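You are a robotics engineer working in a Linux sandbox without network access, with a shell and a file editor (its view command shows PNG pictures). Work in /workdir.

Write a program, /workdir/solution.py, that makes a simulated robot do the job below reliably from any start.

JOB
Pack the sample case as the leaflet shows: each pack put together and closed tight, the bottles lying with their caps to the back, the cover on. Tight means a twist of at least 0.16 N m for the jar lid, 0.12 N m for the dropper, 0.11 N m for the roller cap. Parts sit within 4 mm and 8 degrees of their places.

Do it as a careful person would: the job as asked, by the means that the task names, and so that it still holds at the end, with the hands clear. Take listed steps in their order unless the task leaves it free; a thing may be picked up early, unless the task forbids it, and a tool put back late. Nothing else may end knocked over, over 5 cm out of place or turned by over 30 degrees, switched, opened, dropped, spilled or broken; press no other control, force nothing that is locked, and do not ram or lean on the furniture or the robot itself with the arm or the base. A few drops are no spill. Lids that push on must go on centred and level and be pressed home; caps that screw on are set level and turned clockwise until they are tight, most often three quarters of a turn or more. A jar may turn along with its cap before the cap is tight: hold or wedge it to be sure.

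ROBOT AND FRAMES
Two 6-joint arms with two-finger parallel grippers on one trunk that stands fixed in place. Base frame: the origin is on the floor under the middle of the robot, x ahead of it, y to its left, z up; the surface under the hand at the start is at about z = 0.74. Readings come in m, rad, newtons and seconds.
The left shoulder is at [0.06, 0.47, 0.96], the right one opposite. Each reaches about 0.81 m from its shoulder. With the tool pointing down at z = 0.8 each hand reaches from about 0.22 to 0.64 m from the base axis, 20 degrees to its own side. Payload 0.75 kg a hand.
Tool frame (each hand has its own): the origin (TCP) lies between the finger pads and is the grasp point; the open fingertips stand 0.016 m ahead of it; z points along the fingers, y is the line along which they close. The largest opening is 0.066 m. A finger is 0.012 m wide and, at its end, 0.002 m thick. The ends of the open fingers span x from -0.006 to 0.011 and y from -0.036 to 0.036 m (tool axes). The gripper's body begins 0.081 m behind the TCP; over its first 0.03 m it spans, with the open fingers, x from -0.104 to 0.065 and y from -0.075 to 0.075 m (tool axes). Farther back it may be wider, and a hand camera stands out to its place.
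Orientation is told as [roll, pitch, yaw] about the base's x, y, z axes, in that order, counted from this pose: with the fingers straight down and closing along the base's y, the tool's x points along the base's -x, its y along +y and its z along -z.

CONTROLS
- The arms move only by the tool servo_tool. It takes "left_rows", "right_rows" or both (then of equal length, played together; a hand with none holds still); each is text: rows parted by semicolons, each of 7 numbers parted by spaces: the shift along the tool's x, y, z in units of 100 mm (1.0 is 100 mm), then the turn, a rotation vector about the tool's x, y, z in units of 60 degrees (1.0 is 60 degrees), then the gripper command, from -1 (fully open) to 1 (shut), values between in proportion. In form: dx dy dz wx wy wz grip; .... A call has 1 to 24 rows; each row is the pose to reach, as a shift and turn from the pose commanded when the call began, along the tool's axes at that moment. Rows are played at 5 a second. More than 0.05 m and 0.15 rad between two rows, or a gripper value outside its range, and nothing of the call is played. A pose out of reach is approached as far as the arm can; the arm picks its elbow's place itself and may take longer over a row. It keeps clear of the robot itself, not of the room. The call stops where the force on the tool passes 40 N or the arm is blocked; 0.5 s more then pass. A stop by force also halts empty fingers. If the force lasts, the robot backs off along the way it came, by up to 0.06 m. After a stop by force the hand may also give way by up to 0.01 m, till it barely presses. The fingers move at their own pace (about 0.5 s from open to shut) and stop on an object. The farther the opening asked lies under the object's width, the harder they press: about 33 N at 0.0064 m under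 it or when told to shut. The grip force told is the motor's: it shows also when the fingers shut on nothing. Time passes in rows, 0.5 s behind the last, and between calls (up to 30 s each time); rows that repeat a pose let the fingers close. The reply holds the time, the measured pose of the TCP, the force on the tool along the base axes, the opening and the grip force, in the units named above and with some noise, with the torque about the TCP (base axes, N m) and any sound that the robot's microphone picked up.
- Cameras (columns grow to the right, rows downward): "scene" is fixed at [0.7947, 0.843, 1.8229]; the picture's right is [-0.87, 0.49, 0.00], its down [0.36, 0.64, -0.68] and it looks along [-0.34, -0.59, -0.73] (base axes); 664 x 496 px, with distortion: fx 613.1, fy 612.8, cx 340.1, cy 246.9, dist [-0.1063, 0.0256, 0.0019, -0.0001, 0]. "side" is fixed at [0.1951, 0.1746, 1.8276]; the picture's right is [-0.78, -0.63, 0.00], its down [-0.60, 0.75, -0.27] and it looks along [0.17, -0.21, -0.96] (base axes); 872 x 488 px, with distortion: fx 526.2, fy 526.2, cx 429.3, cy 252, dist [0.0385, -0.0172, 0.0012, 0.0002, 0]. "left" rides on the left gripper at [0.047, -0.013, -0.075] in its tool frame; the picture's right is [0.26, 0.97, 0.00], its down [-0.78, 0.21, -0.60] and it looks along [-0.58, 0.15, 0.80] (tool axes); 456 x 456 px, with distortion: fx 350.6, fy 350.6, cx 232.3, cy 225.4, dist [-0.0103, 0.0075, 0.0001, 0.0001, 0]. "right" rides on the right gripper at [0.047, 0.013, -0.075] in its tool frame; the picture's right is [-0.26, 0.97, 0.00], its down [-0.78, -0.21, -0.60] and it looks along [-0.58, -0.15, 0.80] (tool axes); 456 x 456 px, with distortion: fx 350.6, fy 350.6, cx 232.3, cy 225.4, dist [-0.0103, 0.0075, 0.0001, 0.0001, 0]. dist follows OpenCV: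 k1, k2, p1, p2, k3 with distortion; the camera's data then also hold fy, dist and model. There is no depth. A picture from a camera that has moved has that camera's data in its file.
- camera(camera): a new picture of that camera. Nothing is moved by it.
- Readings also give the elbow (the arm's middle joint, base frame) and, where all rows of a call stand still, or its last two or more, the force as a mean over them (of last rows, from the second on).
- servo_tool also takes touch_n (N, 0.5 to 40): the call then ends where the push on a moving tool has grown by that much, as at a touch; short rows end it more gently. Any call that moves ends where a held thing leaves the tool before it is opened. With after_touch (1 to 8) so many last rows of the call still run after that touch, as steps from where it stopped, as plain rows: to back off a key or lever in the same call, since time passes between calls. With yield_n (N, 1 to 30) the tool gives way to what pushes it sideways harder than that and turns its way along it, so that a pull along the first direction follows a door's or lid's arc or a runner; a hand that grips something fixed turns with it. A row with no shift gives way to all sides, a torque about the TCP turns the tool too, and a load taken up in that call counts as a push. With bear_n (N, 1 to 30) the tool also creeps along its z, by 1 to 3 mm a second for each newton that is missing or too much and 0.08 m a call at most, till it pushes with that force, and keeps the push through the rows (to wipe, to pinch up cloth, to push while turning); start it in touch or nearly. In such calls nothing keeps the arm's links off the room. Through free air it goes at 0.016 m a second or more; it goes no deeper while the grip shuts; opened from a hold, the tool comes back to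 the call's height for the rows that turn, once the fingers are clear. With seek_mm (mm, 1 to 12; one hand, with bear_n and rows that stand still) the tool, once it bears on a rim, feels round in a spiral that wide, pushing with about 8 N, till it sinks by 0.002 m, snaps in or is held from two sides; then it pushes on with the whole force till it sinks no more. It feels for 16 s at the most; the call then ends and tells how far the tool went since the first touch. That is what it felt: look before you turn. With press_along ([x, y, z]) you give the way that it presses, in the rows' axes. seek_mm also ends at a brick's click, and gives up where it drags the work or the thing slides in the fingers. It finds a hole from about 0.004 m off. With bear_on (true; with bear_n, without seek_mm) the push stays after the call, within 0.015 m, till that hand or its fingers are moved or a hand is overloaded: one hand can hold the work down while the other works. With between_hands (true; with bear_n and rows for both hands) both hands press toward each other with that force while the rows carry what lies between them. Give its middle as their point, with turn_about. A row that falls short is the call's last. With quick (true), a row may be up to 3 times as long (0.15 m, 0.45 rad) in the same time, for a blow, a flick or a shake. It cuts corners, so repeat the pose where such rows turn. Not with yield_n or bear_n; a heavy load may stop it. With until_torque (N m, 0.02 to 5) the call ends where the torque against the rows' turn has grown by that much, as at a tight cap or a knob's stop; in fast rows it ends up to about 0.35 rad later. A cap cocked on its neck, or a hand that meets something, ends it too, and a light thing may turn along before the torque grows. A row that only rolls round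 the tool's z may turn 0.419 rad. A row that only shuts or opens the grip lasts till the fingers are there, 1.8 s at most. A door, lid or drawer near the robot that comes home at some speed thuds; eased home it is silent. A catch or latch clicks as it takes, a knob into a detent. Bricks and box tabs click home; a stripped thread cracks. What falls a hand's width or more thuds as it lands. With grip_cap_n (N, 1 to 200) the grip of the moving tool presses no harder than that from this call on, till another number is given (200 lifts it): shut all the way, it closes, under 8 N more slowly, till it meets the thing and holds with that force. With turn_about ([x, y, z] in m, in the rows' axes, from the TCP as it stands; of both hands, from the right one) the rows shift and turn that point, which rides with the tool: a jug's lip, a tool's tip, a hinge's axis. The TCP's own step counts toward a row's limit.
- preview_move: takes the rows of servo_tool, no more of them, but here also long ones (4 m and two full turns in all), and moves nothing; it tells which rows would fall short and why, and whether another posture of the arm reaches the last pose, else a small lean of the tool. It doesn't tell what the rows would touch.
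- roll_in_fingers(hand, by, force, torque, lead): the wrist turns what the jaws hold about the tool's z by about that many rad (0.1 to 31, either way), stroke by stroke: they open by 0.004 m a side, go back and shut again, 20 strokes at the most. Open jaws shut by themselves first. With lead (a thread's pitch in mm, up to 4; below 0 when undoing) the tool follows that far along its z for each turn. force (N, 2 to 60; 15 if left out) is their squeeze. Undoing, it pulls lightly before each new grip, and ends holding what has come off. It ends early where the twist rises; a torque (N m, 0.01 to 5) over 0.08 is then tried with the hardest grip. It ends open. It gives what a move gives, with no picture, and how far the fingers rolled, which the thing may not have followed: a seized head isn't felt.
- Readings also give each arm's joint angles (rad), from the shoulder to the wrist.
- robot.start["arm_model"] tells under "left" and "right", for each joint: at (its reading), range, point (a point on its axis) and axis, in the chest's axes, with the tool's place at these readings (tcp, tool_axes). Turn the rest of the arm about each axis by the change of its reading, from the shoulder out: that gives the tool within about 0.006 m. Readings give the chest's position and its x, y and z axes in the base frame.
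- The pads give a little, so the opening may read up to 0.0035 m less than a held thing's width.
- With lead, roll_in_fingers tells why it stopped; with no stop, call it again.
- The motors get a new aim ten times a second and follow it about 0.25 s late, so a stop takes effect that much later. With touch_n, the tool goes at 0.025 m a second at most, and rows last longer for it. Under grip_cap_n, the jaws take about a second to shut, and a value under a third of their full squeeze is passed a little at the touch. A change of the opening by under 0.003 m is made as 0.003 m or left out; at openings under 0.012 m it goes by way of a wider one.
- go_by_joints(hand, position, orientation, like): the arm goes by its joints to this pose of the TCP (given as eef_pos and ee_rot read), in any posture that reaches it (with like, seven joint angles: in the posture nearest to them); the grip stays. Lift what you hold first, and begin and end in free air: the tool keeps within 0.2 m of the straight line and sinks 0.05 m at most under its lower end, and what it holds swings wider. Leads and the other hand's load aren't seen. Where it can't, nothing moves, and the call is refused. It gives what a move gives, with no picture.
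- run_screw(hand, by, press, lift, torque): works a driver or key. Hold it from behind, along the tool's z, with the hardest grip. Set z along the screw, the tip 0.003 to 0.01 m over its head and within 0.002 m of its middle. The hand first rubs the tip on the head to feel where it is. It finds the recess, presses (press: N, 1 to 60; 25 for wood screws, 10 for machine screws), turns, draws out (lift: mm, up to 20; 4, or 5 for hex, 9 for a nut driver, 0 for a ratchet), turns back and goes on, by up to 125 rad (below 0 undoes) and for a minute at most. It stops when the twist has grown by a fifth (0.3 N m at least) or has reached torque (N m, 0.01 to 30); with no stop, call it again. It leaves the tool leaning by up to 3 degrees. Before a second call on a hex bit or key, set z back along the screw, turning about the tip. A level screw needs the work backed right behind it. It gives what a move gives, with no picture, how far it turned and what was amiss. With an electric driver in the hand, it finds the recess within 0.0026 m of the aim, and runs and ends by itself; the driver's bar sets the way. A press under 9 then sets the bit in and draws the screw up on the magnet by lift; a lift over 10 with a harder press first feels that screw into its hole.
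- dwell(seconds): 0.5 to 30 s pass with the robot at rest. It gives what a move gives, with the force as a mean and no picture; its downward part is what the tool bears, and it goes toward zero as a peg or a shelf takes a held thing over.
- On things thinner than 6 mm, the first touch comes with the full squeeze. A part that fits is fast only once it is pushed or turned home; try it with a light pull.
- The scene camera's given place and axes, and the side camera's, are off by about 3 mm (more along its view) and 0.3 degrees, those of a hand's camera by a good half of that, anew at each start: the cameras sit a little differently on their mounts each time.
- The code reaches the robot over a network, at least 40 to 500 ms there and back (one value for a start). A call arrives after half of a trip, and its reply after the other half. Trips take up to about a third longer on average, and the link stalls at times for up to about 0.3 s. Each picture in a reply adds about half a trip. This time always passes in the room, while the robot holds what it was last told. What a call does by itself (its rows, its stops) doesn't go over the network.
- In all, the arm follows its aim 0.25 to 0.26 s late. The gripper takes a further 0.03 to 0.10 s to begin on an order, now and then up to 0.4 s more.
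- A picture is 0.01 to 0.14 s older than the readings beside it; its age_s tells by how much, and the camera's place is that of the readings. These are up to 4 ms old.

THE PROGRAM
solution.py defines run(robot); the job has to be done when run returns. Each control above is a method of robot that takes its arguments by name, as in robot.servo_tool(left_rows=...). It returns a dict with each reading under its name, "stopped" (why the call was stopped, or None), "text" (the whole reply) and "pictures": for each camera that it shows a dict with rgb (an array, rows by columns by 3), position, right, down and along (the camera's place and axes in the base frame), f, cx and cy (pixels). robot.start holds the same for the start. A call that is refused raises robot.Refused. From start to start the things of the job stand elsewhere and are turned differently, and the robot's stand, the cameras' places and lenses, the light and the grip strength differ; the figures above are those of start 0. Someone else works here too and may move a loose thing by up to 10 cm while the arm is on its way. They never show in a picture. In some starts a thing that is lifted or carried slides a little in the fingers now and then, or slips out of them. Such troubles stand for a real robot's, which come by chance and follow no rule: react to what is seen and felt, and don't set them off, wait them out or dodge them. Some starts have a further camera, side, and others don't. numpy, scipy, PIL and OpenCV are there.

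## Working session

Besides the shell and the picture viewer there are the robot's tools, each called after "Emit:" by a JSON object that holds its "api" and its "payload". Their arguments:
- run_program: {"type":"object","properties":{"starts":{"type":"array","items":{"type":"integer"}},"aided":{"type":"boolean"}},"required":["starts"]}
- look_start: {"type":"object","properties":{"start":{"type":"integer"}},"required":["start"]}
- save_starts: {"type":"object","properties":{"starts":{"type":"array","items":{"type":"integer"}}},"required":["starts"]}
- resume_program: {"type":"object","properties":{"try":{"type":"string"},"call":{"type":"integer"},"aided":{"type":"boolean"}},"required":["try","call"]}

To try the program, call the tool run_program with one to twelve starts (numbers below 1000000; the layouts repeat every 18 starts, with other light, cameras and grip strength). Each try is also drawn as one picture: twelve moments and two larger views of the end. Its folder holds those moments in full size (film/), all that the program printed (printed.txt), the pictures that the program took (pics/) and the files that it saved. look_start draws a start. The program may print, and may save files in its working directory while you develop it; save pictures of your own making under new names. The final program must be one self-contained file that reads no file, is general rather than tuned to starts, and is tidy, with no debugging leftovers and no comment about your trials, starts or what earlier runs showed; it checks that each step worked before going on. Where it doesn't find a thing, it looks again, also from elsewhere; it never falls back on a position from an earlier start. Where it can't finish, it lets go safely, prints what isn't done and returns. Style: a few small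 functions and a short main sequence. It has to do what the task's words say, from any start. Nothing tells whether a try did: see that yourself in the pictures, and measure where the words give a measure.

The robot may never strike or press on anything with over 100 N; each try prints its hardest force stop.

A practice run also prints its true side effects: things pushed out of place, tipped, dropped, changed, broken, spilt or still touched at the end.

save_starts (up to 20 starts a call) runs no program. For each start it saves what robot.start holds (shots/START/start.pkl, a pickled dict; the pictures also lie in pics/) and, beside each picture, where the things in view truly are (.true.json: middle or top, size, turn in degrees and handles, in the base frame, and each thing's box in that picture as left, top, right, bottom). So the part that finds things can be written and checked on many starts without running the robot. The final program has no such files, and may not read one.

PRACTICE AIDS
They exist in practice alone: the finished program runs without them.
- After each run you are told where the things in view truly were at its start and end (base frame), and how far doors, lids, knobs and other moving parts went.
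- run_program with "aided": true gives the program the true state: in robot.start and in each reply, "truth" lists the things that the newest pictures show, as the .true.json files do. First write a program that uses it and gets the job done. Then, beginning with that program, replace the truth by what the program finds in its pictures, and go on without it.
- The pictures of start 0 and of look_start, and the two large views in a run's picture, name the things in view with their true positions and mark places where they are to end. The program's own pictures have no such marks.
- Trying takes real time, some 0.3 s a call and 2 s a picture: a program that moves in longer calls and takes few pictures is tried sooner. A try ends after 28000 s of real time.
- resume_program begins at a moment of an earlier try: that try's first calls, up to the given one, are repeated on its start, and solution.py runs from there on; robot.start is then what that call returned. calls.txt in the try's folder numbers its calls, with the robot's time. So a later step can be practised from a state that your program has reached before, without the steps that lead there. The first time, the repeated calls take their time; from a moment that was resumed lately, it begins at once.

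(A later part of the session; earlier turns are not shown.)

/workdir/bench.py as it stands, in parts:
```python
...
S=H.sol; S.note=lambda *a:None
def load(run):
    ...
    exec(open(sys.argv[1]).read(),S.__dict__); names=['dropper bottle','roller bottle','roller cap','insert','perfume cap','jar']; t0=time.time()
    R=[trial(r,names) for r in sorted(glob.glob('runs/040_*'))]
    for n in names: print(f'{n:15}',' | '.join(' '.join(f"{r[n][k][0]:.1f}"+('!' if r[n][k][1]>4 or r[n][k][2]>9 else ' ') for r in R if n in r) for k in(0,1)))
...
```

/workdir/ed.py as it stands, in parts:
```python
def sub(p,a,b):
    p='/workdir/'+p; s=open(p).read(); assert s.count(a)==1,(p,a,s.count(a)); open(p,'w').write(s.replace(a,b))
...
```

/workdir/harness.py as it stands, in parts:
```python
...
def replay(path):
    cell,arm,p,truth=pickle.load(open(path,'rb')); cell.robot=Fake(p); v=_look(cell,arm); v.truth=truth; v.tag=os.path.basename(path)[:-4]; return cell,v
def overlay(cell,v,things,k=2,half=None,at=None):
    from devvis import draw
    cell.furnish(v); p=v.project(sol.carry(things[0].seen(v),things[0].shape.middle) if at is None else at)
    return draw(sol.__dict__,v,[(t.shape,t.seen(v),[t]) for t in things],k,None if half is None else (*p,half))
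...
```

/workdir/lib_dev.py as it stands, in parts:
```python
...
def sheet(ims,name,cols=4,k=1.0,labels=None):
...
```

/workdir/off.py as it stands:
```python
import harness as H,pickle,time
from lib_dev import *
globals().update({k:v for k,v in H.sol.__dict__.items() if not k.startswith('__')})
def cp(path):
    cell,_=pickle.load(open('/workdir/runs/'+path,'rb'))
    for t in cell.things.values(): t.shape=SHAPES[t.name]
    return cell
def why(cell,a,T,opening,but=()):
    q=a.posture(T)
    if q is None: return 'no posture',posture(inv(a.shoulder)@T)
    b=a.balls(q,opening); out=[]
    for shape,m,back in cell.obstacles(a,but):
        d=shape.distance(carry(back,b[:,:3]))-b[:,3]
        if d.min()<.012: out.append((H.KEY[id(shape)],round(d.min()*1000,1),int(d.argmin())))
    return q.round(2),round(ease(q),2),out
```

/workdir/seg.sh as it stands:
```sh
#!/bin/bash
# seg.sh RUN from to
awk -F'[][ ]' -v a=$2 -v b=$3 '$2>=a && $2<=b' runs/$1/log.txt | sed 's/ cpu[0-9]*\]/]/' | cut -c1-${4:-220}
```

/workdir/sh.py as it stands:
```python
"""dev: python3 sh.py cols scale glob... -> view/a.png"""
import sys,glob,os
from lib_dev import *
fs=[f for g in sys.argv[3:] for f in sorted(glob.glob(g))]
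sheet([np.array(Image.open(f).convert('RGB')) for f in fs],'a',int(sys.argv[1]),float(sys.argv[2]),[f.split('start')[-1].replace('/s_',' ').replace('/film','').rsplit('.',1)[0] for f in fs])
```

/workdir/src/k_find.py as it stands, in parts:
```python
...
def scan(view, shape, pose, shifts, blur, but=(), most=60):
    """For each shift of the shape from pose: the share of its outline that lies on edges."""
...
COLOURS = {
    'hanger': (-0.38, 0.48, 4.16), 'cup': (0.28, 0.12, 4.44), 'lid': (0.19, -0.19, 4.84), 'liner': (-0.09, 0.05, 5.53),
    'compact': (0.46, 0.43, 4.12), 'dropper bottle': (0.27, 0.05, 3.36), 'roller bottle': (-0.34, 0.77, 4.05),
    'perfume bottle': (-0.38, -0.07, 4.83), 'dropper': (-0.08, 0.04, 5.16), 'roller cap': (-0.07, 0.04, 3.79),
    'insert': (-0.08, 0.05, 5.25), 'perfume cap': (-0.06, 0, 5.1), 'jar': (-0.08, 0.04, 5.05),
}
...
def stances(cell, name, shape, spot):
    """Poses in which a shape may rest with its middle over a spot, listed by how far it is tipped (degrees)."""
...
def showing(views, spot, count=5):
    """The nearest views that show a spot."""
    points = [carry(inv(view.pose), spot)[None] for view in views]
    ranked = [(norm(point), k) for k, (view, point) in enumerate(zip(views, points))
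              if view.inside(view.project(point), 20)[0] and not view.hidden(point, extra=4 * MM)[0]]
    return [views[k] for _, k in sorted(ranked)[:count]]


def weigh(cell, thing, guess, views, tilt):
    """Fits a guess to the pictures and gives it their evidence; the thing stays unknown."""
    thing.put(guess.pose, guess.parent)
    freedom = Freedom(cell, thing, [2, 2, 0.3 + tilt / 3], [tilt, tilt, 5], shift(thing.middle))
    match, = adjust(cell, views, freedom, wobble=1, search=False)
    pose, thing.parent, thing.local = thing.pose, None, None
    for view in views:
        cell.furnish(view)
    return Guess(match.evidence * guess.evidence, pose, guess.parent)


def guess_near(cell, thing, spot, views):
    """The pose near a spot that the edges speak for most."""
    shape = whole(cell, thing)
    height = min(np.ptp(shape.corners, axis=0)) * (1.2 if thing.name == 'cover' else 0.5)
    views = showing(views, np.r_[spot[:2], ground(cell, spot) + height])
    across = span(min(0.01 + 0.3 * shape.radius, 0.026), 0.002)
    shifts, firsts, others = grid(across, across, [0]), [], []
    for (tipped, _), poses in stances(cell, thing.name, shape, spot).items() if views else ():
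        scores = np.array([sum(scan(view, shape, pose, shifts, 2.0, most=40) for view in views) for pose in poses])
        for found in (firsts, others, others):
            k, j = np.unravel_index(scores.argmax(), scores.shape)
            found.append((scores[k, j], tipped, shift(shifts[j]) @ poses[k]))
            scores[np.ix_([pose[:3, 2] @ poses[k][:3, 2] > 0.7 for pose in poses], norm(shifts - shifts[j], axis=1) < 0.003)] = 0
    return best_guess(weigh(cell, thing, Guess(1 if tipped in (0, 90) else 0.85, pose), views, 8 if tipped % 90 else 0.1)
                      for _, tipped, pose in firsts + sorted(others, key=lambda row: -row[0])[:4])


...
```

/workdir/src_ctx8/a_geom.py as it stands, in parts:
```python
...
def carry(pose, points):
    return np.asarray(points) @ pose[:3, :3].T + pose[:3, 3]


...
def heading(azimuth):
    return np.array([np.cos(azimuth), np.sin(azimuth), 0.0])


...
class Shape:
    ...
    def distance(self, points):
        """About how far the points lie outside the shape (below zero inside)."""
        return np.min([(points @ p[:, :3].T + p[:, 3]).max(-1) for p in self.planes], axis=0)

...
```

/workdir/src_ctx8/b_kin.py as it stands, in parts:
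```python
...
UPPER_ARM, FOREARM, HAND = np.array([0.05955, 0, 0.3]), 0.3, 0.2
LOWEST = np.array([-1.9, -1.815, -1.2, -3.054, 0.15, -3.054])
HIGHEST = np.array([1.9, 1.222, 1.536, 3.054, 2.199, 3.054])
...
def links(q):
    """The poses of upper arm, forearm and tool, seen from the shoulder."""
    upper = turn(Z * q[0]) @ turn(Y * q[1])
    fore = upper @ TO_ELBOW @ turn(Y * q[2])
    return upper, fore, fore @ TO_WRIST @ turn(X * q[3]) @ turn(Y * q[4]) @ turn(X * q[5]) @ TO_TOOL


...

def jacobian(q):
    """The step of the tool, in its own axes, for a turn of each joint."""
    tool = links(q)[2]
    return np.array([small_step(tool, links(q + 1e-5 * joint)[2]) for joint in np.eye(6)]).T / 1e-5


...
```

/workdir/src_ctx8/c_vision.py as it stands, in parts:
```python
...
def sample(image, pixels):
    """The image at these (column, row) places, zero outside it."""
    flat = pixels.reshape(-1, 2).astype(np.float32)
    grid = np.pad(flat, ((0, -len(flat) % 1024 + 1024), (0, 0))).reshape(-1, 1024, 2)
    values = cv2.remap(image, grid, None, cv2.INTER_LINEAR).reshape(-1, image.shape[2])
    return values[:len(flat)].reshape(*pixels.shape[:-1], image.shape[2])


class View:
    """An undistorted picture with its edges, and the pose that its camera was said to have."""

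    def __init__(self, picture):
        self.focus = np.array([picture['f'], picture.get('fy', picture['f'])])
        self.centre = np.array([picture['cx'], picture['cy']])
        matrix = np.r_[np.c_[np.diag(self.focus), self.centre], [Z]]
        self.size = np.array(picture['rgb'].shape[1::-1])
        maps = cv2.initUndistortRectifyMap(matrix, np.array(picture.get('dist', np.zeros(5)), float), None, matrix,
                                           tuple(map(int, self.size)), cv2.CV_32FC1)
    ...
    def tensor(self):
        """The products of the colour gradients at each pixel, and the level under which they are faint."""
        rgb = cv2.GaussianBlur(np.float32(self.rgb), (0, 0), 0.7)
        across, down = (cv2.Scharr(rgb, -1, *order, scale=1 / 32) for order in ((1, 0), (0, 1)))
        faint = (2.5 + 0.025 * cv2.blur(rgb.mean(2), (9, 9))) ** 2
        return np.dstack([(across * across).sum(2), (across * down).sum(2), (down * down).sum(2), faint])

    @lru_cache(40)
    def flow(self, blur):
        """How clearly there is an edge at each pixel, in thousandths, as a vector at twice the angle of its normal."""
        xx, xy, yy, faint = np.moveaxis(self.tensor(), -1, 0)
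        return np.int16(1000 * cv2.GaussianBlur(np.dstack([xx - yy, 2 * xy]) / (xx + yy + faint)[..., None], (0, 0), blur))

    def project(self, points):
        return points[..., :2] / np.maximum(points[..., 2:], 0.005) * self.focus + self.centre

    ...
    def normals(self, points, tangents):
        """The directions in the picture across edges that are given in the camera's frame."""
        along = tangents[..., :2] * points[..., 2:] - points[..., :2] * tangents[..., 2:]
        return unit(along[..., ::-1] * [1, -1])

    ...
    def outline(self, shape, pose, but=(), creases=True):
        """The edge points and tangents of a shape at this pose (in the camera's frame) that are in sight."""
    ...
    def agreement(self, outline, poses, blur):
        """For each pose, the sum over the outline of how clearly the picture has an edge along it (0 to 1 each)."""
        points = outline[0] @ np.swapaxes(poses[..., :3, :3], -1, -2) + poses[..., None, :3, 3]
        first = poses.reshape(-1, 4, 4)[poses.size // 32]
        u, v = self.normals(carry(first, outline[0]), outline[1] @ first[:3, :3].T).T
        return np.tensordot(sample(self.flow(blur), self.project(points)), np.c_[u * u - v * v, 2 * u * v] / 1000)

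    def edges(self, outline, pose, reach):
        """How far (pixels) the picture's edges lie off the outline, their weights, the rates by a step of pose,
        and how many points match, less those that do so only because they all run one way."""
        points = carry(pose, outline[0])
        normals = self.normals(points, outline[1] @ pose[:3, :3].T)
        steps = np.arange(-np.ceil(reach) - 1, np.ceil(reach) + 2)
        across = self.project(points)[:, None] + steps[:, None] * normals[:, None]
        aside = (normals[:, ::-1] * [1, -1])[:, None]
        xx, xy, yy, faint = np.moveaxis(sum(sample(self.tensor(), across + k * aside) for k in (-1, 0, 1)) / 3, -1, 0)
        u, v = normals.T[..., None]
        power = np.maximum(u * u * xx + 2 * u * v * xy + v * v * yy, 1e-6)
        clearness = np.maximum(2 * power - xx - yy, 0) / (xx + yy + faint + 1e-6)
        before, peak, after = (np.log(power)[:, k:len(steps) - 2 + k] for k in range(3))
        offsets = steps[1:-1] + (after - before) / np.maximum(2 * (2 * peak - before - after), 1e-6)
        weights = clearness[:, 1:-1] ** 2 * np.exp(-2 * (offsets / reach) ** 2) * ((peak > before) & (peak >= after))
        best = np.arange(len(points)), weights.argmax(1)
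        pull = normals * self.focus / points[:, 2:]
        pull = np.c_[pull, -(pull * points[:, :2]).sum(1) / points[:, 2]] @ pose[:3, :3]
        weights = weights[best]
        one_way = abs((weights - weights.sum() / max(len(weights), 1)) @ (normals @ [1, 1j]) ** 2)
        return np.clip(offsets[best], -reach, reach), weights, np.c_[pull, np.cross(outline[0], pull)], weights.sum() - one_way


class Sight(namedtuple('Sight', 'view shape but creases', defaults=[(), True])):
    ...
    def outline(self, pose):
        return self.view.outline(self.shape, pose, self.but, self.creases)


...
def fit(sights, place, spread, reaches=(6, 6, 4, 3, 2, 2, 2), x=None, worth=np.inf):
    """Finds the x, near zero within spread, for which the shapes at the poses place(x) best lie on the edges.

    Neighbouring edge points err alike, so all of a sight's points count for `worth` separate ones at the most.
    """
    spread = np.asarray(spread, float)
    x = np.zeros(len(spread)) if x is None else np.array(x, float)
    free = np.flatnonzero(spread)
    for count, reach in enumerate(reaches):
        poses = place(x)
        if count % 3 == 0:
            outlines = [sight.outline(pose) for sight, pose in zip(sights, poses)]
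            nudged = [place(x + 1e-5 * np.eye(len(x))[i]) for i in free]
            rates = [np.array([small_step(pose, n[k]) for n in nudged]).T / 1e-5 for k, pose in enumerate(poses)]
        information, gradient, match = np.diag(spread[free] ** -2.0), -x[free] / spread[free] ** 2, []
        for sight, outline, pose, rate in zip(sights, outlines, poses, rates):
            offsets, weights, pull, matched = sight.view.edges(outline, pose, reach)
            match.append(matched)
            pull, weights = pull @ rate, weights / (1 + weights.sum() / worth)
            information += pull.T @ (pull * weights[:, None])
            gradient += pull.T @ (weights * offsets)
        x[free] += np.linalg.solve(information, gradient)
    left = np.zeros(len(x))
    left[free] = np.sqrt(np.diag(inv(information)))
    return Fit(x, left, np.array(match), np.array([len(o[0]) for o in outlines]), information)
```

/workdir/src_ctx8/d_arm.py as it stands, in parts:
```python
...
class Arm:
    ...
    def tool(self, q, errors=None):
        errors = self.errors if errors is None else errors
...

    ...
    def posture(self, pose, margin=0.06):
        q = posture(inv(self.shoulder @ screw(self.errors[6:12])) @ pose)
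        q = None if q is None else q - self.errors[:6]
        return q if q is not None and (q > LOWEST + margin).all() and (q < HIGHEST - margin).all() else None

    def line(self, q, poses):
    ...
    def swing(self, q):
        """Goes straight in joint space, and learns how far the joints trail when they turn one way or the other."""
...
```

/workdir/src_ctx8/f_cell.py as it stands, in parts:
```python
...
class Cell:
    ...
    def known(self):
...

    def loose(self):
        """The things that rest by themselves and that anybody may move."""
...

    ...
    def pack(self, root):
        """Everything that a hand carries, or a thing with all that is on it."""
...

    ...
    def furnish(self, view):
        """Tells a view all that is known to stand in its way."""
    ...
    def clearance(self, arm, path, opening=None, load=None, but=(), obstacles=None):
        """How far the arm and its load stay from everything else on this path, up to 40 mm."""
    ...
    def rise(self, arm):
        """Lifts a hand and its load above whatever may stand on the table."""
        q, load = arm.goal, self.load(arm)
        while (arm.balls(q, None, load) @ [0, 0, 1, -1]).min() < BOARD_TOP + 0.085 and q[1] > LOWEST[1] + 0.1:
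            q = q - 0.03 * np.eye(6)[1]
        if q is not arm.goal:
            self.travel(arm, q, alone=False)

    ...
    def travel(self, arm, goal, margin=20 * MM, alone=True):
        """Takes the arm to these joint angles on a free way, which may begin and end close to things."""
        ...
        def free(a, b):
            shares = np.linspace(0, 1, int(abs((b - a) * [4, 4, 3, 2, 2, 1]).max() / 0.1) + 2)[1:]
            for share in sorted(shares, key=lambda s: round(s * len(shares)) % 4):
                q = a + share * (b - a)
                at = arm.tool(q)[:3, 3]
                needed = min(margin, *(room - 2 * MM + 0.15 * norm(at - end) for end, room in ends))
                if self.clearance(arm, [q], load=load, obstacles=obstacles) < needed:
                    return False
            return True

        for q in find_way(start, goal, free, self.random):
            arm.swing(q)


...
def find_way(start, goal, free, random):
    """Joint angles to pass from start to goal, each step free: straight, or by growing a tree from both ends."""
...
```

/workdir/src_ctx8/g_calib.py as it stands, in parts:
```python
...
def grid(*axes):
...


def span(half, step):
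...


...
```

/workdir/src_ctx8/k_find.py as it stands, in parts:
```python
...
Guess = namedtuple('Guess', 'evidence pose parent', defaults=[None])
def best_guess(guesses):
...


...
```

View /workdir/view/a.png

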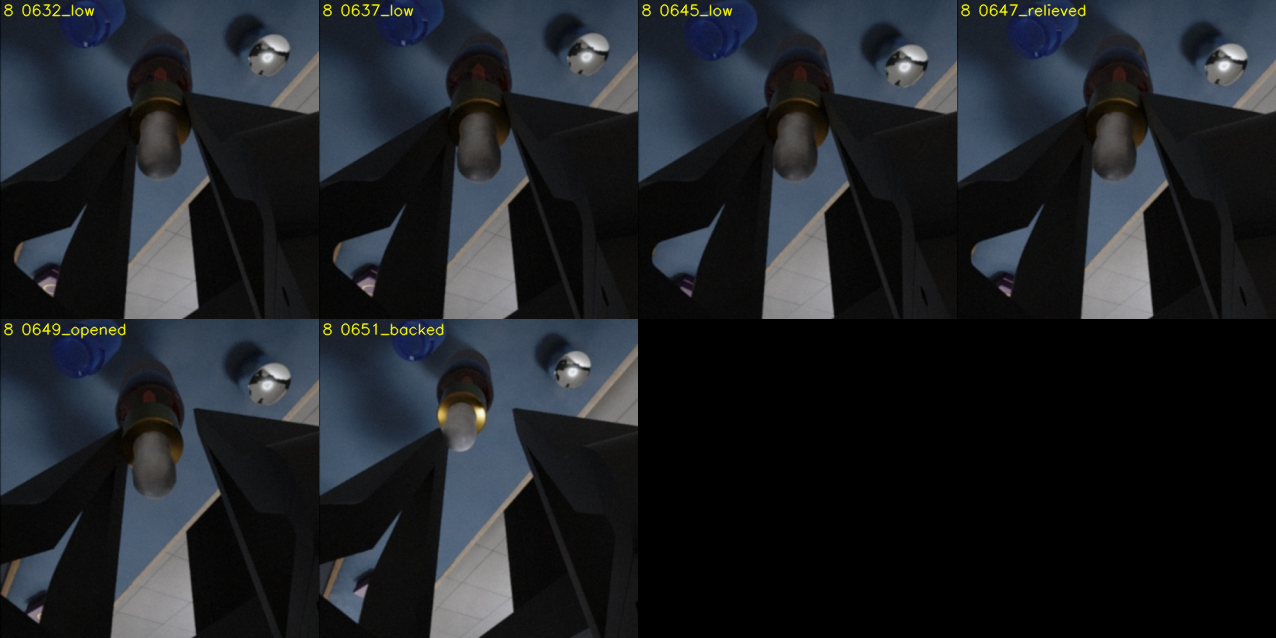

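```bash
cd /workdir; ./seg.sh 042_start5 1100 1260 210 | head -50; ls runs/042_start5/s_11* runs/042_start5/s_12*; python3 sh.py 3 0.9 "runs/042_start5/s_1[12]*perfume bottle.jpg"
```

```text
[1103 1813s]   held perfume bottle [4.52, 5.08, 2.17] 0.286 [-2.7, 1.0, 0.2, -0.2, -0.4, 0.5]
[1109 1820s]     lowered [-1.4, 0.0] [1.0, -0.24, -3.32] tips 3.642 over 3.317
[1112 1823s] grasp perfume bottle right 1.768 [0.37, 0.68, -0.14, -0.37, 1.23, -0.9]
[1116 1829s]   adjust ('perfume bottle', [-0.4, -1.3, 0.0, 0.0, -0.0, -0.3], 0.62) [98, 33]
[1116 1829s]     true? perfume bottle d=[9.2, 2.6, -0.5] tilt 90/90 yaw -102/-12
[1120 1834s]   closed on perfume bottle 39.1 [0.48, 0.23, 1.01]
[1123 1836s]   held perfume bottle [3.02, 2.99, 2.63] 0.372 [0.2, -0.0, -0.5, 0.1, -0.1, 0.5]
[1128 1846s]   held perfume bottle [3.75, 3.02, 3.39] 0.424 [-0.6, -0.3, 2.1, 1.0, -3.1, -0.4]
[1128 1846s]   adjust ('case', [-0.6, -1.9, 0.0, 0.0, -0.0, 0.1], 0.12) [82, 0, 0, 0, 0, 0, 6, 11, 0, 37]
[1128 1846s] TROUBLE the case is not where it was
[1136 1860s]   adjust ('case', [-2.2, -0.6, -0.0, 0.0, -0.0, -0.1], 0.43) [362, 6, 0, 0, 48, 22, 14, 16, 0, 11]
[1136 1860s] == put_in_perfume_bottle
[1141 1872s]   held perfume bottle [3.89, 3.53, 3.13] 0.42 [0.2, 0.0, -0.2, 0.4, 0.1, 0.4]
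[1141 1872s]   adjust ('case', [1.5, -1.6, -0.0, 0.0, -0.0, 0.9], 0.16) [71, 0, 0, 0, 0, 0, 9, 9, 0, 47]
[1147 1878s]   held perfume bottle [3.77, 3.56, 3.11] 0.416 [0.0, -0.5, 0.7, 0.3, -3.7, -0.0]
[1147 1878s]   adjust ('perfume bottle', [-0.0, -0.0, 0.1, 0.0, -0.1, 0.0], 0.44) ('case', [0.1, 0.1, -0.0, 0.0, -0.0, 0.2], 0.18) [100, 25, 67, 0, 0, 0, 0, 0, 0, 11, 0, 48]
[1147 1878s]     true? perfume bottle d=[7.3, 2.7, -2.7] tilt 94/87 yaw 1/90 case d=[7.6, 2.0, -0.0] tilt 0/0
[1154 1886s]     lowered [-0.7, -0.5, -2.5, -0.0, -1.3] [-1.68, -0.07, -1.99] tips 34.404 over 1.993
[1156 1888s]     lowered [-2.0, -1.8] [0.14, -0.3, -1.43] tips 33.781 over 1.427
[1160 1892s]     lowered [-1.4, -2.2, -2.7, -3.2] [-3.83, -0.77, -4.0] tips 26.112 over 3.999
[1165 1897s]   adjust ('perfume bottle', [2.9, 0.3, 3.1, -0.0, 0.0, -0.2], 0.46) [100, 62]
[1165 1897s]     true? perfume bottle d=[4.3, 2.0, -5.0] tilt 90/82 yaw 1/90
[1165 1897s] == put_in_compact
[1169 1902s]   adjust ('compact', [0.1, -0.0, -0.0, 0.0, -0.0, -0.0], 0.57) [150]
[1172 1907s]   adjust ('case', [-0.0, 2.5, 0.0, 0.0, 0.0, 0.0], 0.22) [292, 0, 0, 0, 0, 20, 0, 22, 0, 1, 83, 21]
[1172 1907s]   adjust ('hanger', [1.3, 0.0, 0.0, 0.0, -0.0, -0.2], 0.21) [207]
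[1177 1919s]   adjust ('cover', [-0.1, -0.9, -0.0, -0.0, 0.0, 0.1], 0.48) [241]
[1177 1919s] relocate compact 1.726 [0.42, 0.03, 0.75]
[1177 1919s] grasp compact right 1.728 [0.91, 0.38, 0.51, -0.71, 0.92, -0.9]
[1182 1933s]   adjust ('compact', [-0.1, 0.2, 0.0, -0.0, -0.0, -0.2], 0.63) [209]
[1182 1933s]     true? compact d=[8.5, 1.9, 0.1] tilt 0/0
[1186 1938s]   closed on compact 45.0 [-0.7, 0.8, -0.25]
[1189 1940s]   held compact [7.9, 7.87, 7.59] 0.693 [0.7, -0.4, -0.1, -0.2, -0.9, 0.1]
[1195 1955s]   held compact [7.95, 7.91, 7.62] 0.695 [1.3, 0.2, 0.2, -0.2, 0.3, -0.1]
[1201 1961s]     lowered [0.3, 0.7] [0.37, 1.55, -2.79] tips 9.645 over 2.786
[1204 1964s] grasp compact left 1.676 [-1.07, 0.62, 0.04, 0.65, 0.6, 1.84]
[1209 1979s]   adjust ('compact', [0.6, -3.2, 0.0, 0.0, -0.0, 0.1], 0.58) [213]
[1209 1979s]     true? compact d=[7.0, 2.6, 0.0] tilt 0/0
[1213 1984s]   closed on compact 45.0 [-1.41, 1.36, 0.21]
[1216 1986s]   held compact [7.95, 7.94, 7.67] 0.697 [1.4, -0.3, -0.9, -0.1, -0.3, 0.3]
[1220 1991s]   held compact [3.27, 7.73, 7.66] 0.713 [-2.1, -0.2, 4.2, 0.3, -2.4, -0.3]
[1220 1991s]   adjust ('case', [-0.3, 0.4, -0.0, -0.0, -0.0, -0.1], 0.4) [114, 0, 0, 0, 62, 46, 53, 0, 0, 0, 0, 0]
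[1223 1994s]   held compact [8.13, 8.1, 7.78] 0.721 [-0.6, -0.2, 0.4, 0.1, 0.2, 0.2]
[1223 1994s]   adjust ('compact', [0.1, 0.1, 0.0, -0.0, 0.7, 0.1], 0.6) ('case', [-0.1, -0.3, -0.6, -0.0, -0.0, -0.1], 0.44) [176, 175, 115, 0, 0, 0, 63, 32, 53, 0, 0, 0, 0, 0, 90, 0, 0, 0, 23, 6, 19, 0, 0, 0, 
[1223 1994s]     true? compact d=[6.3, 3.2, 1.6] tilt 1/2 case d=[7.2, 2.2, -0.6] tilt 0/0
[1229 2000s]     lowered [1.4, -1.0, 0.1, -2.0] [-1.39, 0.22, -2.66] tips 30.638 over 2.656
[1234 2005s]   adjust ('compact', [1.4, -0.3, 1.2, -0.0, 0.0, 0.0], 0.62) [182]
[1234 2005s]     true? compact d=[5.7, 3.5, -0.0] tilt 0/0
[1234 2005s] == put_in_cover
[1239 2017s]   adjust ('hanger', [0.0, 0.0, 0.0, -0.0, 0.0, -0.1], 0.3) [177]
runs/042_start5/s_1147_mate_perfume bottle.jpg
runs/042_start5/s_1165_seated_perfume bottle.jpg
runs/042_start5/s_1223_mate_compact.jpg
runs/042_start5/s_1234_seated_compact.jpg
runs/042_start5/s_1267_mate_cover0.jpg
runs/042_start5/s_1267_mate_cover1.jpg
runs/042_start5/s_1288_seated_cover.jpg
```

View /workdir/view/a.png

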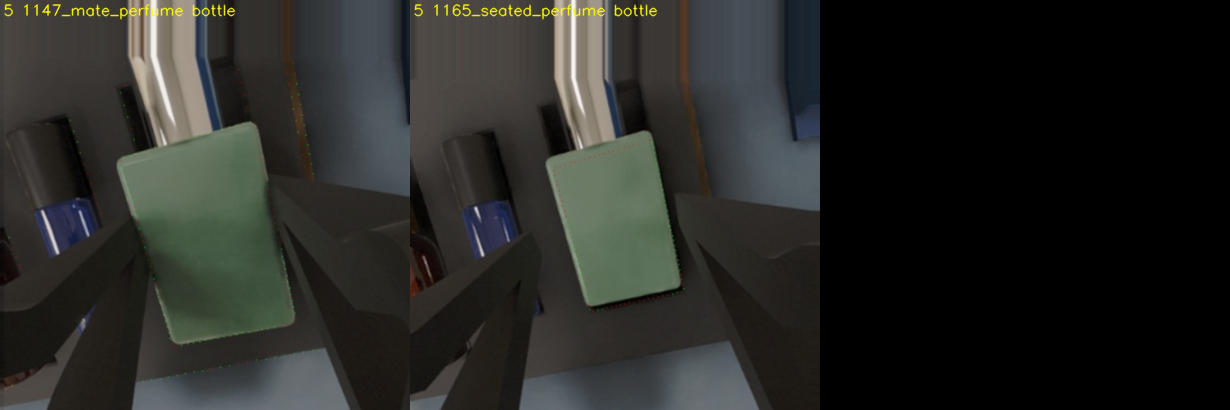

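```bash
cd /workdir; ./seg.sh 042_start7 1236 1345 330 | grep -v "adjust ('.*\]$" | head -40; sed -n '1268,1276p' runs/042_start7/calls.txt | cut -c1-200; ./seg.sh 042_start2 860 900 160 | grep -v "adjust ('.*\]$"
```

```text
[1245 2041s]   felt [0.04, 0.03, -0.01, 0.0, 0.05, 0.14, 0.15, 0.17, 0.17, 0.21, 0.2] 19.4 18.4
[1247 2043s] == put_in_roller_bottle
[1247 2043s] meeting 66 1.845 [-1.5, 0.79, -0.07, 1.81, 1.43, 2.13] [1.05, 0.22, -0.06, -0.18, 1.08, -1.89]
[1256 2071s]   held roller bottle [5.18, 1.39, 2.4] 0.362 [-0.6, -0.1, 0.6, 0.1, -1.0, -0.0]
[1264 2085s]   closed on roller bottle 18.4 [0.12, 0.59, 1.03]
[1268 2089s]   held roller bottle [6.35, 6.3, 6.01] 0.718 [-0.1, -0.2, 0.8, -0.0, 0.8, 0.5]
[1271 2101s]   said servo_tool ["left hand out of reach, approached as far as the arm can: row 10 (row 10: the arm would meet the robot's body; short by 0.006 m and 0.052 rad)"] 
[1272 2103s]   said servo_tool ["left hand out of reach, approached as far as the arm can: row 3 (row 3: the arm can't take that pose from this posture; short by 0.027 m and 0.07 rad)"] 
[1273 2104s]   said servo_tool ['left hand out of reach, approached as far as the arm can: row 4 (row 4: joint 5 at its end (1 is at the shoulder); short by 0.003 m and 0.052 rad)'] 
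[1274 2105s]   said servo_tool ['left hand out of reach, approached as far as the arm can: row 3 (row 3: joint 5 at its end (1 is at the shoulder); short by 0.012 m and 0.087 rad)', 'stopped in row 3 (left hand): the arm was blocked; the commanded pose is now the measured one'] [[-2.114, -1.257, 0.0, 2.159, 0.579, 2.049, -1.885]
[1274 2105s] TROUBLE the left arm was stopped: stopped in row 3 (left hand): the arm was blocked; the commanded pose is now the measured one
[1276 2107s] == put_in_roller_bottle
[1280 2115s]   held roller bottle [4.98, 4.94, 4.63] 0.578 [0.0, -0.1, -1.0, 0.1, 0.5, -0.3]
[1284 2119s]   held roller bottle [5.34, 5.28, 4.97] 0.608 [0.1, 0.1, 0.0, -0.0, -0.1, -0.1]
[1284 2119s]     true? roller bottle d=[-8.5, -1.8, 2.2] tilt 90/91 yaw -1/90 case d=[-11.1, -1.9, 0.0] tilt 0/0
[1289 2125s]     lowered [1.6, 0.7, 1.4, 0.8] [-0.76, 1.14, -0.91] tips 28.431 over 0.905
[1291 2127s]     lowered [-0.9, -0.5] [1.92, -0.78, -0.57] tips 28.071 over 0.572
[1294 2130s]     lowered [-0.6, -0.9, -2.2] [-1.36, -0.5, -3.61] tips 21.115 over 3.605
[1299 2135s]     true? roller bottle d=[-6.6, 2.2, -0.0] tilt 90/90 yaw -1/90
[1299 2135s] TROUBLE the roller bottle does not seem to be in its seat
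[1309 2148s] seated? roller bottle 3.188 8.645
[1330 2175s] found roller bottle [1.08, 5.35] 4.209
[1330 2175s]     true? roller bottle d=[-9.8, -0.3, 8.7] tilt 90/90 yaw -0/90
[1330 2175s] == put_in_roller_bottle
[1341 2196s] grasp roller bottle right 1.229 [0.93, 0.74, -0.27, -0.57, 0.9, -1.9]
1268 2089.0 s camera
1269 2092.8 s servo_tool
1270 2098.2 s servo_tool
1271 2100.9 s servo_tool
1272 2102.8 s servo_tool
1273 2104.3 s servo_tool
1274 2105.3 s servo_tool
1275 2106.2 s go_by_joints
1276 2107.1 s go_by_joints
[861 1452s]     lowered [1.2, -2.2] [-1.31, -1.52, -4.93] tips 30.879 over 4.934
[864 1455s] grasp roller cap right 1.233 [0.25, 0.98, -0.72, 0.31, 1.47, -2.04]
[869 1466s]     true? roller cap d=[-2.3, -2.5, 0.3] tilt 90/90 yaw -52/128
[873 1471s]   closed on roller cap 19.2 [0.88, -0.07, 1.1]
[876 1474s]   held roller cap [4.32, 4.29, 3.98] 0.589 [0.9, 0.1, -2.6, 0.0, -0.7, -0.1]
[876 1474s] TROUBLE found no way to set the roller cap down
[879 1478s] == put_in_roller_cap
[879 1478s] stand_ready roller bottle 1.746
[879 1478s] meeting 7999 0.0 None None
[879 1478s] meeting 1563 1.387 [0.57, 0.68, -0.37, 1.52, 1.4, 2.66] [-1.37, 0.64, -0.19, 1.54, 1.44, 1.18]
[883 1520s]   held roller cap [3.72, 3.56, 3.03] 0.486 [1.4, -1.1, 0.9, -0.6, 0.4, -0.2]
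[893 1536s]   closed on roller cap 19.2 [-0.31, 0.43, -0.23]
[897 1540s]   held roller cap [4.5, 4.46, 4.26] 0.513 [1.5, -0.2, -0.3, 0.1, -0.5, -0.0]
[897 1540s] meeting 18 1.831 [-0.76, 0.82, 0.36, -2.69, 1.54, -2.02] [0.54, 0.67, -0.04, 1.42, 1.28, 1.38]
```

```bash
cd /workdir; python3 - <<EOF
from off import *
cell,v=H.replay('runs/042_start7/looks/1268.pkl')
print('left q',cell.left.q.round(2),'right',cell.right.q.round(2),'home',cell.left.home.round(2), [ (t.name,getattr(t.parent,'name',None)) for t in cell.pack(cell.right)+cell.pack(cell.left)])
a=cell.left
for k in range(1):
    ways=[]
    a.swing=lambda q: (ways.append(q), setattr(a,'goal',q))
    q0=a.goal
    cell.travel(a,a.home,alone=False)
    for q in [q0]+ways: print(q.round(2), a.tool(q)[:3,3].round(3))
EOF
grep -n "1274 " runs/042_start7/log.txt | cut -c330-600; ls runs/042_start7 | grep -v "^s_\|^cp_"; grep -h "said" runs/04[12]_*/log.txt | grep -v "heard: \(snap\|click\)" | cut -c1-200 | head -20
```

```text
left q [-1.59  0.78 -0.03  1.74  1.5   2.11] right [ 1.02  0.32 -0.06 -0.15  0.98 -1.93] home [-0.22 -0.44  0.46  0.    1.55 -0.22] [('roller bottle', 'right'), ('insert', 'roller bottle'), ('roller cap', 'roller bottle')]
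[-1.59  0.79 -0.03  1.75  1.5   2.12] [ 0.251 -0.028  0.946]
[-1.58  0.19  0.43  1.44  2.12  2.01] [0.224 0.218 1.119]
[-0.49 -1.7   0.51  0.16  1.85 -0.47] [0.04  0.519 1.13 ]
[-0.33 -1.05  0.61  0.42  1.38 -0.34] [0.228 0.501 1.138]
[-0.09 -0.87  0.55  0.2   1.54 -0.48] [0.22  0.496 1.106]
[-0.22 -0.84  0.46  0.    1.55 -0.22] [0.224 0.434 1.128]
[-0.22 -0.44  0.46  0.    1.55 -0.22] [0.275 0.422 1.052]
.049, -1.885], [1.018, 0.33, 0.0, 1.511, -0.15, 0.983, -1.932]]

calls.txt
film
film.png
log.txt
looks
pics
printed.txt
solution.py
[1060 1889s cpu204]   said servo_tool ["right hand out of reach, approached as far as the arm can: row 2 (row 2: the arm can't take that pose from this posture; short by 0.012 m and 0.052 rad)"] 
[1061 1890s cpu204]   said servo_tool ["right hand out of reach, approached as far as the arm can: row 1 (row 1: the arm can't take that pose from this posture; short by 0.023 m and 0.105 rad)"] 
[1062 1892s cpu204]   said servo_tool ['the right upper arm leant on something, up to 50 N', 'hardest press of base, trunk or arm so far: 49 N', 'stops so far: 1', 'stopped in row 3 (right hand): the 
[1063 1893s cpu204]   said go_by_joints ['the right upper arm leant on something, up to 38 N', 'hardest press of base, trunk or arm so far: 49 N', 'stops so far: 1'] 
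[1064 1894s cpu204]   said go_by_joints ['the right upper arm leant on something, up to 13 N', 'hardest press of base, trunk or arm so far: 49 N', 'stops so far: 1'] 
[1065 1900s cpu204]   said servo_tool ['the right upper arm leant on something, up to 18 N', 'hardest press of base, trunk or arm so far: 49 N', 'stops so far: 1'] 
[1066 1901s cpu204]   said servo_tool ['hardest press of base, trunk or arm so far: 49 N', 'stops so far: 1'] 
[1067 1902s cpu204]   said dwell ['hardest press of base, trunk or arm so far: 49 N', 'stops so far: 1'] 
[1069 1906s cpu204]   said servo_tool ['hardest press of base, trunk or arm so far: 49 N', 'stops so far: 1'] 
[1070 1907s cpu204]   said dwell ['hardest press of base, trunk or arm so far: 49 N', 'stops so far: 1'] 
[1072 1913s cpu204]   said servo_tool ['hardest press of base, trunk or arm so far: 49 N', 'stops so far: 1'] 
[1073 1916s cpu204]   said servo_tool ['hardest press of base, trunk or arm so far: 49 N', 'stops so far: 1'] 
[1074 1917s cpu204]   said dwell ['hardest press of base, trunk or arm so far: 49 N', 'stops so far: 1'] 
[1076 1921s cpu205]   said servo_tool ['hardest press of base, trunk or arm so far: 49 N', 'stops so far: 1'] 
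[1077 1923s cpu205]   said servo_tool ['hardest press of base, trunk or arm so far: 49 N', 'stops so far: 1'] 
[1078 1928s cpu205]   said servo_tool ['hardest press of base, trunk or arm so far: 49 N', 'stops so far: 1'] 
[1079 1932s cpu205]   said servo_tool ['hardest press of base, trunk or arm so far: 49 N', 'stops so far: 1'] 
[1080 1934s cpu205]   said servo_tool ['hardest press of base, trunk or arm so far: 49 N', 'stops so far: 1'] 
[1081 1935s cpu205]   said dwell ['hardest press of base, trunk or arm so far: 49 N', 'stops so far: 1'] 
[1083 1937s cpu205]   said servo_tool ['hardest press of base, trunk or arm so far: 49 N', 'stops so far: 1'] 
```

```bash
cd /workdir; cp -r src src_ctx9; cat ed.py; python3 - <<'EOF'
from ed import *
sub('src/c_vision.py','''        faint = (2.5 + 0.025 * cv2.blur(rgb.mean(2), (9, 9))) ** 2
        return np.dstack([(across * across).sum(2), (across * down).sum(2), (down * down).sum(2), faint])
''','''        xx, xy, yy = (across * across).sum(2), (across * down).sum(2), (down * down).sum(2)
        grain = float(np.percentile((xx + yy)[::3, ::3], 30)) ** 0.5
        return np.dstack([xx, xy, yy, (0.5 + grain + 0.006 * cv2.blur(rgb.mean(2), (9, 9))) ** 2])
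''')
sub('src/b_kin.py','''def jacobian(q):''','''def is_sound(q, margin):
    """Whether the joints are clear of their ends, and the wrist of the waist's axis."""
    outreach = carry(links(q)[1], X * FOREARM) @ heading(q[0])
    return (q > LOWEST + margin).all() and (q < HIGHEST - margin).all() and outreach > 0.09 + margin / 4


def jacobian(q):''')
sub('src/d_arm.py','''        q = None if q is None else q - self.errors[:6]
        return q if q is not None and (q > LOWEST + margin).all() and (q < HIGHEST - margin).all() else None
''','''        return q - self.errors[:6] if q is not None and is_sound(q - self.errors[:6], margin) else None
''')
sub('src/f_cell.py','''                if self.clearance(arm, [q], load=load, obstacles=obstacles) < needed:
                    return False
            return True

        for q in find_way(start, goal, free, self.random):
            arm.swing(q)
''','''                if not is_sound(q, -0.04) or self.clearance(arm, [q], load=load, obstacles=obstacles) < needed:
                    return False
            return True

        way = find_way(start, goal, free, self.random)
        while way:
            last = next(k for k in range(len(way) - 1, -1, -1) if k == 0 or free(arm.goal, way[k]))
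            arm.swing(way[last])
            del way[:last + 1]
''')
sub('src/f_cell.py','''< BOARD_TOP + 0.085 and q[1] > LOWEST[1] + 0.1:''','''< BOARD_TOP + 0.085 and is_sound(q - 0.03 * np.eye(6)[1], 0):''')
sub('src/k_find.py','''    pose, thing.parent, thing.local = thing.pose, None, None
    for view in views:
        cell.furnish(view)
    return Guess(match.evidence * guess.evidence, pose, guess.parent)
''','''    pose, thing.parent, thing.local = thing.pose, None, None
    for view in views:
        cell.furnish(view)
    return Guess(match.evidence * guess.evidence, pose, guess.parent)


def is_vacant(cell, shape, pose):
    """Whether a shape at this pose leaves room for the parts that are known."""
    return all(min(other.distance(carry(pose, shape.skin)).min(),
                   shape.distance(carry(inv(pose) @ other.pose, other.shape.skin)).min()) > -4 * MM
               for other in cell.loose() if other.name in COLOURS)
''')
sub('src/k_find.py','''    return best_guess(weigh(cell, thing, Guess(1 if tipped in (0, 90) else 0.85, pose), views, 8 if tipped % 90 else 0.1)
                      for _, tipped, pose in firsts + sorted(others, key=lambda row: -row[0])[:4])
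''','''    guesses = [weigh(cell, thing, Guess(1 if tipped in (0, 90) else 0.85, pose), views, 8 if tipped % 90 else 0.1)
               for _, tipped, pose in firsts + sorted(others, key=lambda row: -row[0])[:4]]
    return best_guess(guess for guess in guesses if is_vacant(cell, shape, guess.pose))
''')
EOF
echo > /tmp/none.py; cat > /tmp/old.py <<'EOF'
_t=View.tensor
@lru_cache(8)
def _old(self):
    T=_t(self).copy(); rgb = cv2.GaussianBlur(np.float32(self.rgb), (0, 0), 0.7)
    T[...,3]=(2.5 + 0.025 * cv2.blur(rgb.mean(2), (9, 9))) ** 2; return T
View.tensor=_old
EOF
python3 bench.py /tmp/none.py > /tmp/b1.txt 2>&1 & python3 bench.py /tmp/old.py > /tmp/b2.txt 2>&1; wait; cat /tmp/b1.txt /tmp/b2.txt
```

```text
def sub(p,a,b):
    p='/workdir/'+p; s=open(p).read(); assert s.count(a)==1,(p,a,s.count(a)); open(p,'w').write(s.replace(a,b))
def cut(p,a,b,new):
    """replaces from the start of a up to the start of b (or the end)"""
    p='/workdir/'+p; s=open(p).read(); i=s.index(a); j=s.index(b,i+1) if b else len(s); open(p,'w').write(s[:i]+new+s[j:])
dropper bottle  2.9  9.2  7.7  6.7  9.3  10.5  5.0  10.2  | 7.2  10.2  9.2  10.7  9.6  10.5  10.1  9.8 
roller bottle   7.4  5.2  8.4  5.3  5.0  4.1  5.0  7.1  | 7.6  7.0  8.8  6.3  6.0  6.9  7.6  9.1 
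roller cap      6.8  6.3  3.7  7.6  5.4! 7.4  6.2  5.6  | 8.7  6.7  8.6  8.1  6.6  9.3  8.2  6.9 
insert          4.0  4.2  3.3  2.3  4.2! 3.5  2.1! 1.2  | 5.9  5.2  8.7  4.6  1.4! 7.6  5.4  3.9 
perfume cap     4.5  5.2  6.1  4.5  3.3  3.9  3.6  3.9  | 8.1  7.5  8.3  7.1  6.7  7.2  8.1  7.4 
jar             7.1  7.3  5.8  5.5  8.3  5.7  9.7  | 13.5  10.4  13.0  10.5  11.7  12.3  14.1 
66
dropper bottle  2.4  7.9  6.6  6.5  8.9  9.5  4.4  9.1  | 5.9  8.7  7.8  9.9  9.1  9.1  9.3  7.4 
roller bottle   6.1  3.6  6.7  3.8  4.4  2.9  3.9  5.4  | 6.0  4.3  6.2  4.1  4.9  4.9  6.1  6.5 
roller cap      6.4  5.8  3.4  6.6  5.1! 6.7  6.2  5.0  | 8.1  5.9  7.3  7.0  6.1  8.5  7.8  6.2 
insert          3.8  3.9  3.1  2.2  4.1! 3.6  1.8  1.1  | 5.6  4.8  8.3  4.5  4.7! 7.3  5.1  3.5 
perfume cap     4.2  4.6  5.1  3.7  2.9  3.3  3.4  3.1  | 7.3  6.6  7.3  6.4  6.2  6.7  7.4  6.6 
jar             3.6  2.9  3.6  3.0  4.1  3.3  6.0  | 7.2  5.5  8.7  5.3  5.4  6.5  8.7 
68
```

```bash
cd /workdir; ls -d runs/040_*; python3 - <<'EOF'
import sys; sys.argv=['x']
from bench import *
run=sorted(glob.glob('runs/040_*'))[4]
cell,views,at,sv=load(run); n='insert'
for m in SEARCH_ORDER[SEARCH_ORDER.index(n):]: cell[m].local=None
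tr=views[max(t for t in views if t<=at[n])].truth; print(tr[n])
m='roller bottle'; true=np.array(tr[n]['centre'])+cell[m].middle-tr[m]['centre']
vs=[v for t,v in views.items() if t<=at[n]]
for v in vs: cell.furnish(v)
w=S.weigh; G=[]
def weigh(*a):
    g=w(*a); G.append(g); print(round(g.evidence,1),((carry(g.pose,SHAPES[n].middle)-true)*1000).round(1),g.pose[:3,2].round(2),S.is_vacant(cell,SHAPES[n],g.pose)); return g
S.weigh=weigh
g=S.guess_near(cell,cell[n],true+[.003,-.002,0],vs)
cell[n].put(g.pose)
sheet([H.overlay(cell,v,[cell[n]],4,35) for v in showing(vs,true)],'a',5,1,list('abcde'))
EOF
```

```text
runs/040_start37
runs/040_start39
runs/040_start40
runs/040_start46
runs/040_start47
runs/040_start48
runs/040_start50
runs/040_start51
{'name': 'roller insert', 'centre': [0.417, -0.407, 0.757], 'size': [0.015, 0.015, 0.02], 'yaw': 84.0, 'tilt': 90, 'foot_top_z': [0.75, 0.765], 'call': 215}
-0.1 [  4.1  -3.8 -10. ] [-0.9   0.44 -0.  ] True
1.3 [ 2.3 -6.3 -0.1] [ 1.   -0.03  0.  ] True
1.1 [ 3.1 -7.9 -7.5] [-0.  0.  1.] True
1.0 [ 0.7 -6.6  2.5] [-0.  0.  1.] True
1.0 [ 3.6 -7.3 -7.5] [-0.  0. -1.] True
1.5 [ 0.  -6.2  2.5] [-0. -0. -1.] True
0.5 [  2.9  -5.9 -10.1] [-0.86  0.39  0.33] True
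1.0 [-0.6 -3.9  1.9] [-0.85  0.38  0.35] True
1.0 [ 6.8 -9.  -6.3] [ 0.9  -0.27 -0.33] True
1.4 [ 3.3 -1.6  1.3] [ 0.05  0.96 -0.27] True
0.7 [ 2.7 -6.5  2.4] [-0. -0. -1.] True
1.1 [-1.5 -6.8  2.4] [0. 0. 1.] True
0.5 [ 6.7 -5.7 -7.5] [-0. -0.  1.] True
0.6 [ 0.1 -7.9 -7.5] [ 0.  0. -1.] True
```

View /workdir/view/a.png

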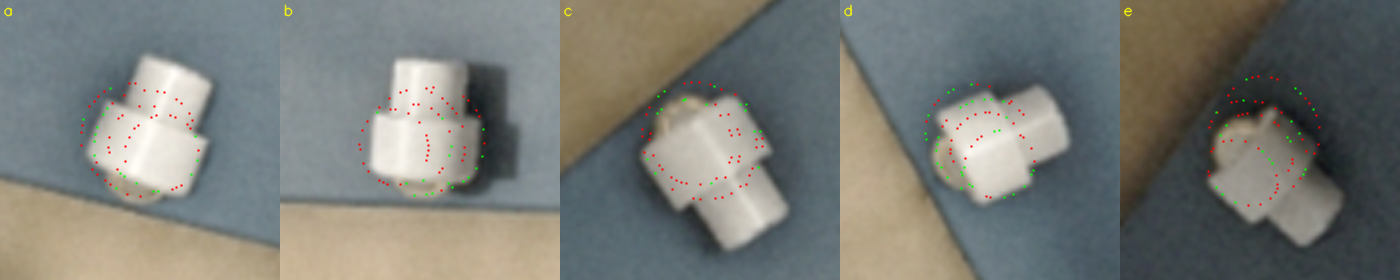

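```bash
cd /workdir; python3 - <<'EOF'
from ed import *
sub('src/c_vision.py','''class View:
''','''def matched(weights, normals):
    """How many points lie on edges, less those that do so only because they all run one way."""
    total = weights.sum(-1)
    return total - abs((weights - total[..., None] / max(len(normals), 1)) @ (normals @ [1, 1j]) ** 2)


class View:
''')
sub('src/c_vision.py','''        """For each pose, the sum over the outline of how clearly the picture has an edge along it (0 to 1 each)."""''','''        """For each pose, about how many points of the outline lie on edges."""''')
sub('src/c_vision.py','''        u, v = self.normals(carry(first, outline[0]), outline[1] @ first[:3, :3].T).T
        return np.tensordot(sample(self.flow(blur), self.project(points)), np.c_[u * u - v * v, 2 * u * v] / 1000)
''','''        normals = self.normals(carry(first, outline[0]), outline[1] @ first[:3, :3].T)
        flow, (u, v) = sample(self.flow(blur), self.project(points)), normals.T
        return matched(flow[..., 0] * (u * u - v * v) + flow[..., 1] * 2 * u * v, normals) / 1000
''')
sub('src/c_vision.py','''the rates by a step of pose,
        and how many points match, less those that do so only because they all run one way."""''','''the rates by a step of pose,
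        and how many points match."""''')
sub('src/c_vision.py','''        weights = weights[best]
        one_way = abs((weights - weights.sum() / max(len(weights), 1)) @ (normals @ [1, 1j]) ** 2)
        return np.clip(offsets[best], -reach, reach), weights, np.c_[pull, np.cross(outline[0], pull)], weights.sum() - one_way
''','''        return (np.clip(offsets[best], -reach, reach), weights[best], np.c_[pull, np.cross(outline[0], pull)],
                matched(weights[best], normals))
''')
sub('src/c_vision.py','''            offsets, weights, pull, matched = sight.view.edges(outline, pose, reach)
            match.append(matched)
''','''            offsets, weights, pull, matching = sight.view.edges(outline, pose, reach)
            match.append(matching)
''')
EOF
python3 bench.py /tmp/none.py
```

```text
dropper bottle  2.9  9.2  7.8  6.9  9.3  10.2  5.0  10.2  | 7.3  10.2  9.2  10.7  9.6  10.5  10.0  9.8 
roller bottle   7.4  5.2  8.4  5.3  5.0  4.1  5.0  7.1  | 7.6  6.5  8.8  6.3  6.1  6.9  7.6  9.1 
roller cap      6.8  6.3  3.9  7.6  5.3! 7.4  6.6  5.6  | 8.7  6.7  8.6  8.0  6.6  9.3  8.2  6.9 
insert          3.8  4.2  2.5  2.3  4.2! 3.5  2.1! 1.2  | 5.9  5.1  8.7  4.6  1.8! 7.6  5.5  2.6!
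perfume cap     4.5  5.2  6.0  4.6  3.3  3.9  3.7  3.8  | 8.1  7.5  8.3  5.9  6.7  7.2  8.1  7.4 
jar             7.1  6.5  5.6  5.5  8.4  5.5  9.7  | 13.5  10.4  13.0  10.6  11.7  8.9  14.1 
69
```

```bash
cd /workdir; cat > tins.py <<'EOF'
import sys
from bench import *
for k in (4,7):
    run=sorted(glob.glob('runs/040_*'))[k]
    cell,views,at,sv=load(run); n='insert'; P=cell[n].local
    for m in SEARCH_ORDER[SEARCH_ORDER.index(n):]: cell[m].local=None
    vs=[v for t,v in views.items() if t<=at[n]]
    for v in vs: cell.furnish(v)
    true=carry(P,SHAPES[n].middle); vs=showing(vs,true); print(run,P[:3,2].round(2),true.round(4),[v.arm.name for v in vs])
    shifts=grid(span(.004,.001),span(.004,.001),[0])
    for blur in (2,3):
      for v in vs:
        s=scan(v,SHAPES[n],P,shifts,blur,most=40); print('  ',blur,round(norm(v.pose[:3,3]-true),2),s.max().round(2),shifts[s.argmax()]*1000,s[len(s)//2].round(2),end=' |')
      print()
    spot=true+[.003,-.002,0]; across=span(.014,.002); shifts=grid(across,across,[0])
    for (tp,lev),poses in stances(cell,n,SHAPES[n],spot).items():
        sc=np.array([sum(scan(v,SHAPES[n],p,shifts,2.,most=40) for v in vs) for p in poses]); k,j=np.unravel_index(sc.argmax(),sc.shape)
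        print(tp,lev,len(poses),sc.max().round(2),poses[k][:3,2].round(2),((carry(poses[k],SHAPES[n].middle)+shifts[j]-true)*1000).round(1))
EOF
python3 tins.py
```

```text
Traceback (most recent call last):
  File "/workdir/tins.py", line 9, in <module>
    true=carry(P,SHAPES[n].middle); vs=showing(vs,true); print(run,P[:3,2].round(2),true.round(4),[v.arm.name for v in vs])
  File "/workdir/src/a_geom.py", line 67, in carry
    return np.asarray(points) @ pose[:3, :3].T + pose[:3, 3]
                                ~~~~^^^^^^^^
TypeError: 'NoneType' object is not subscriptable
```

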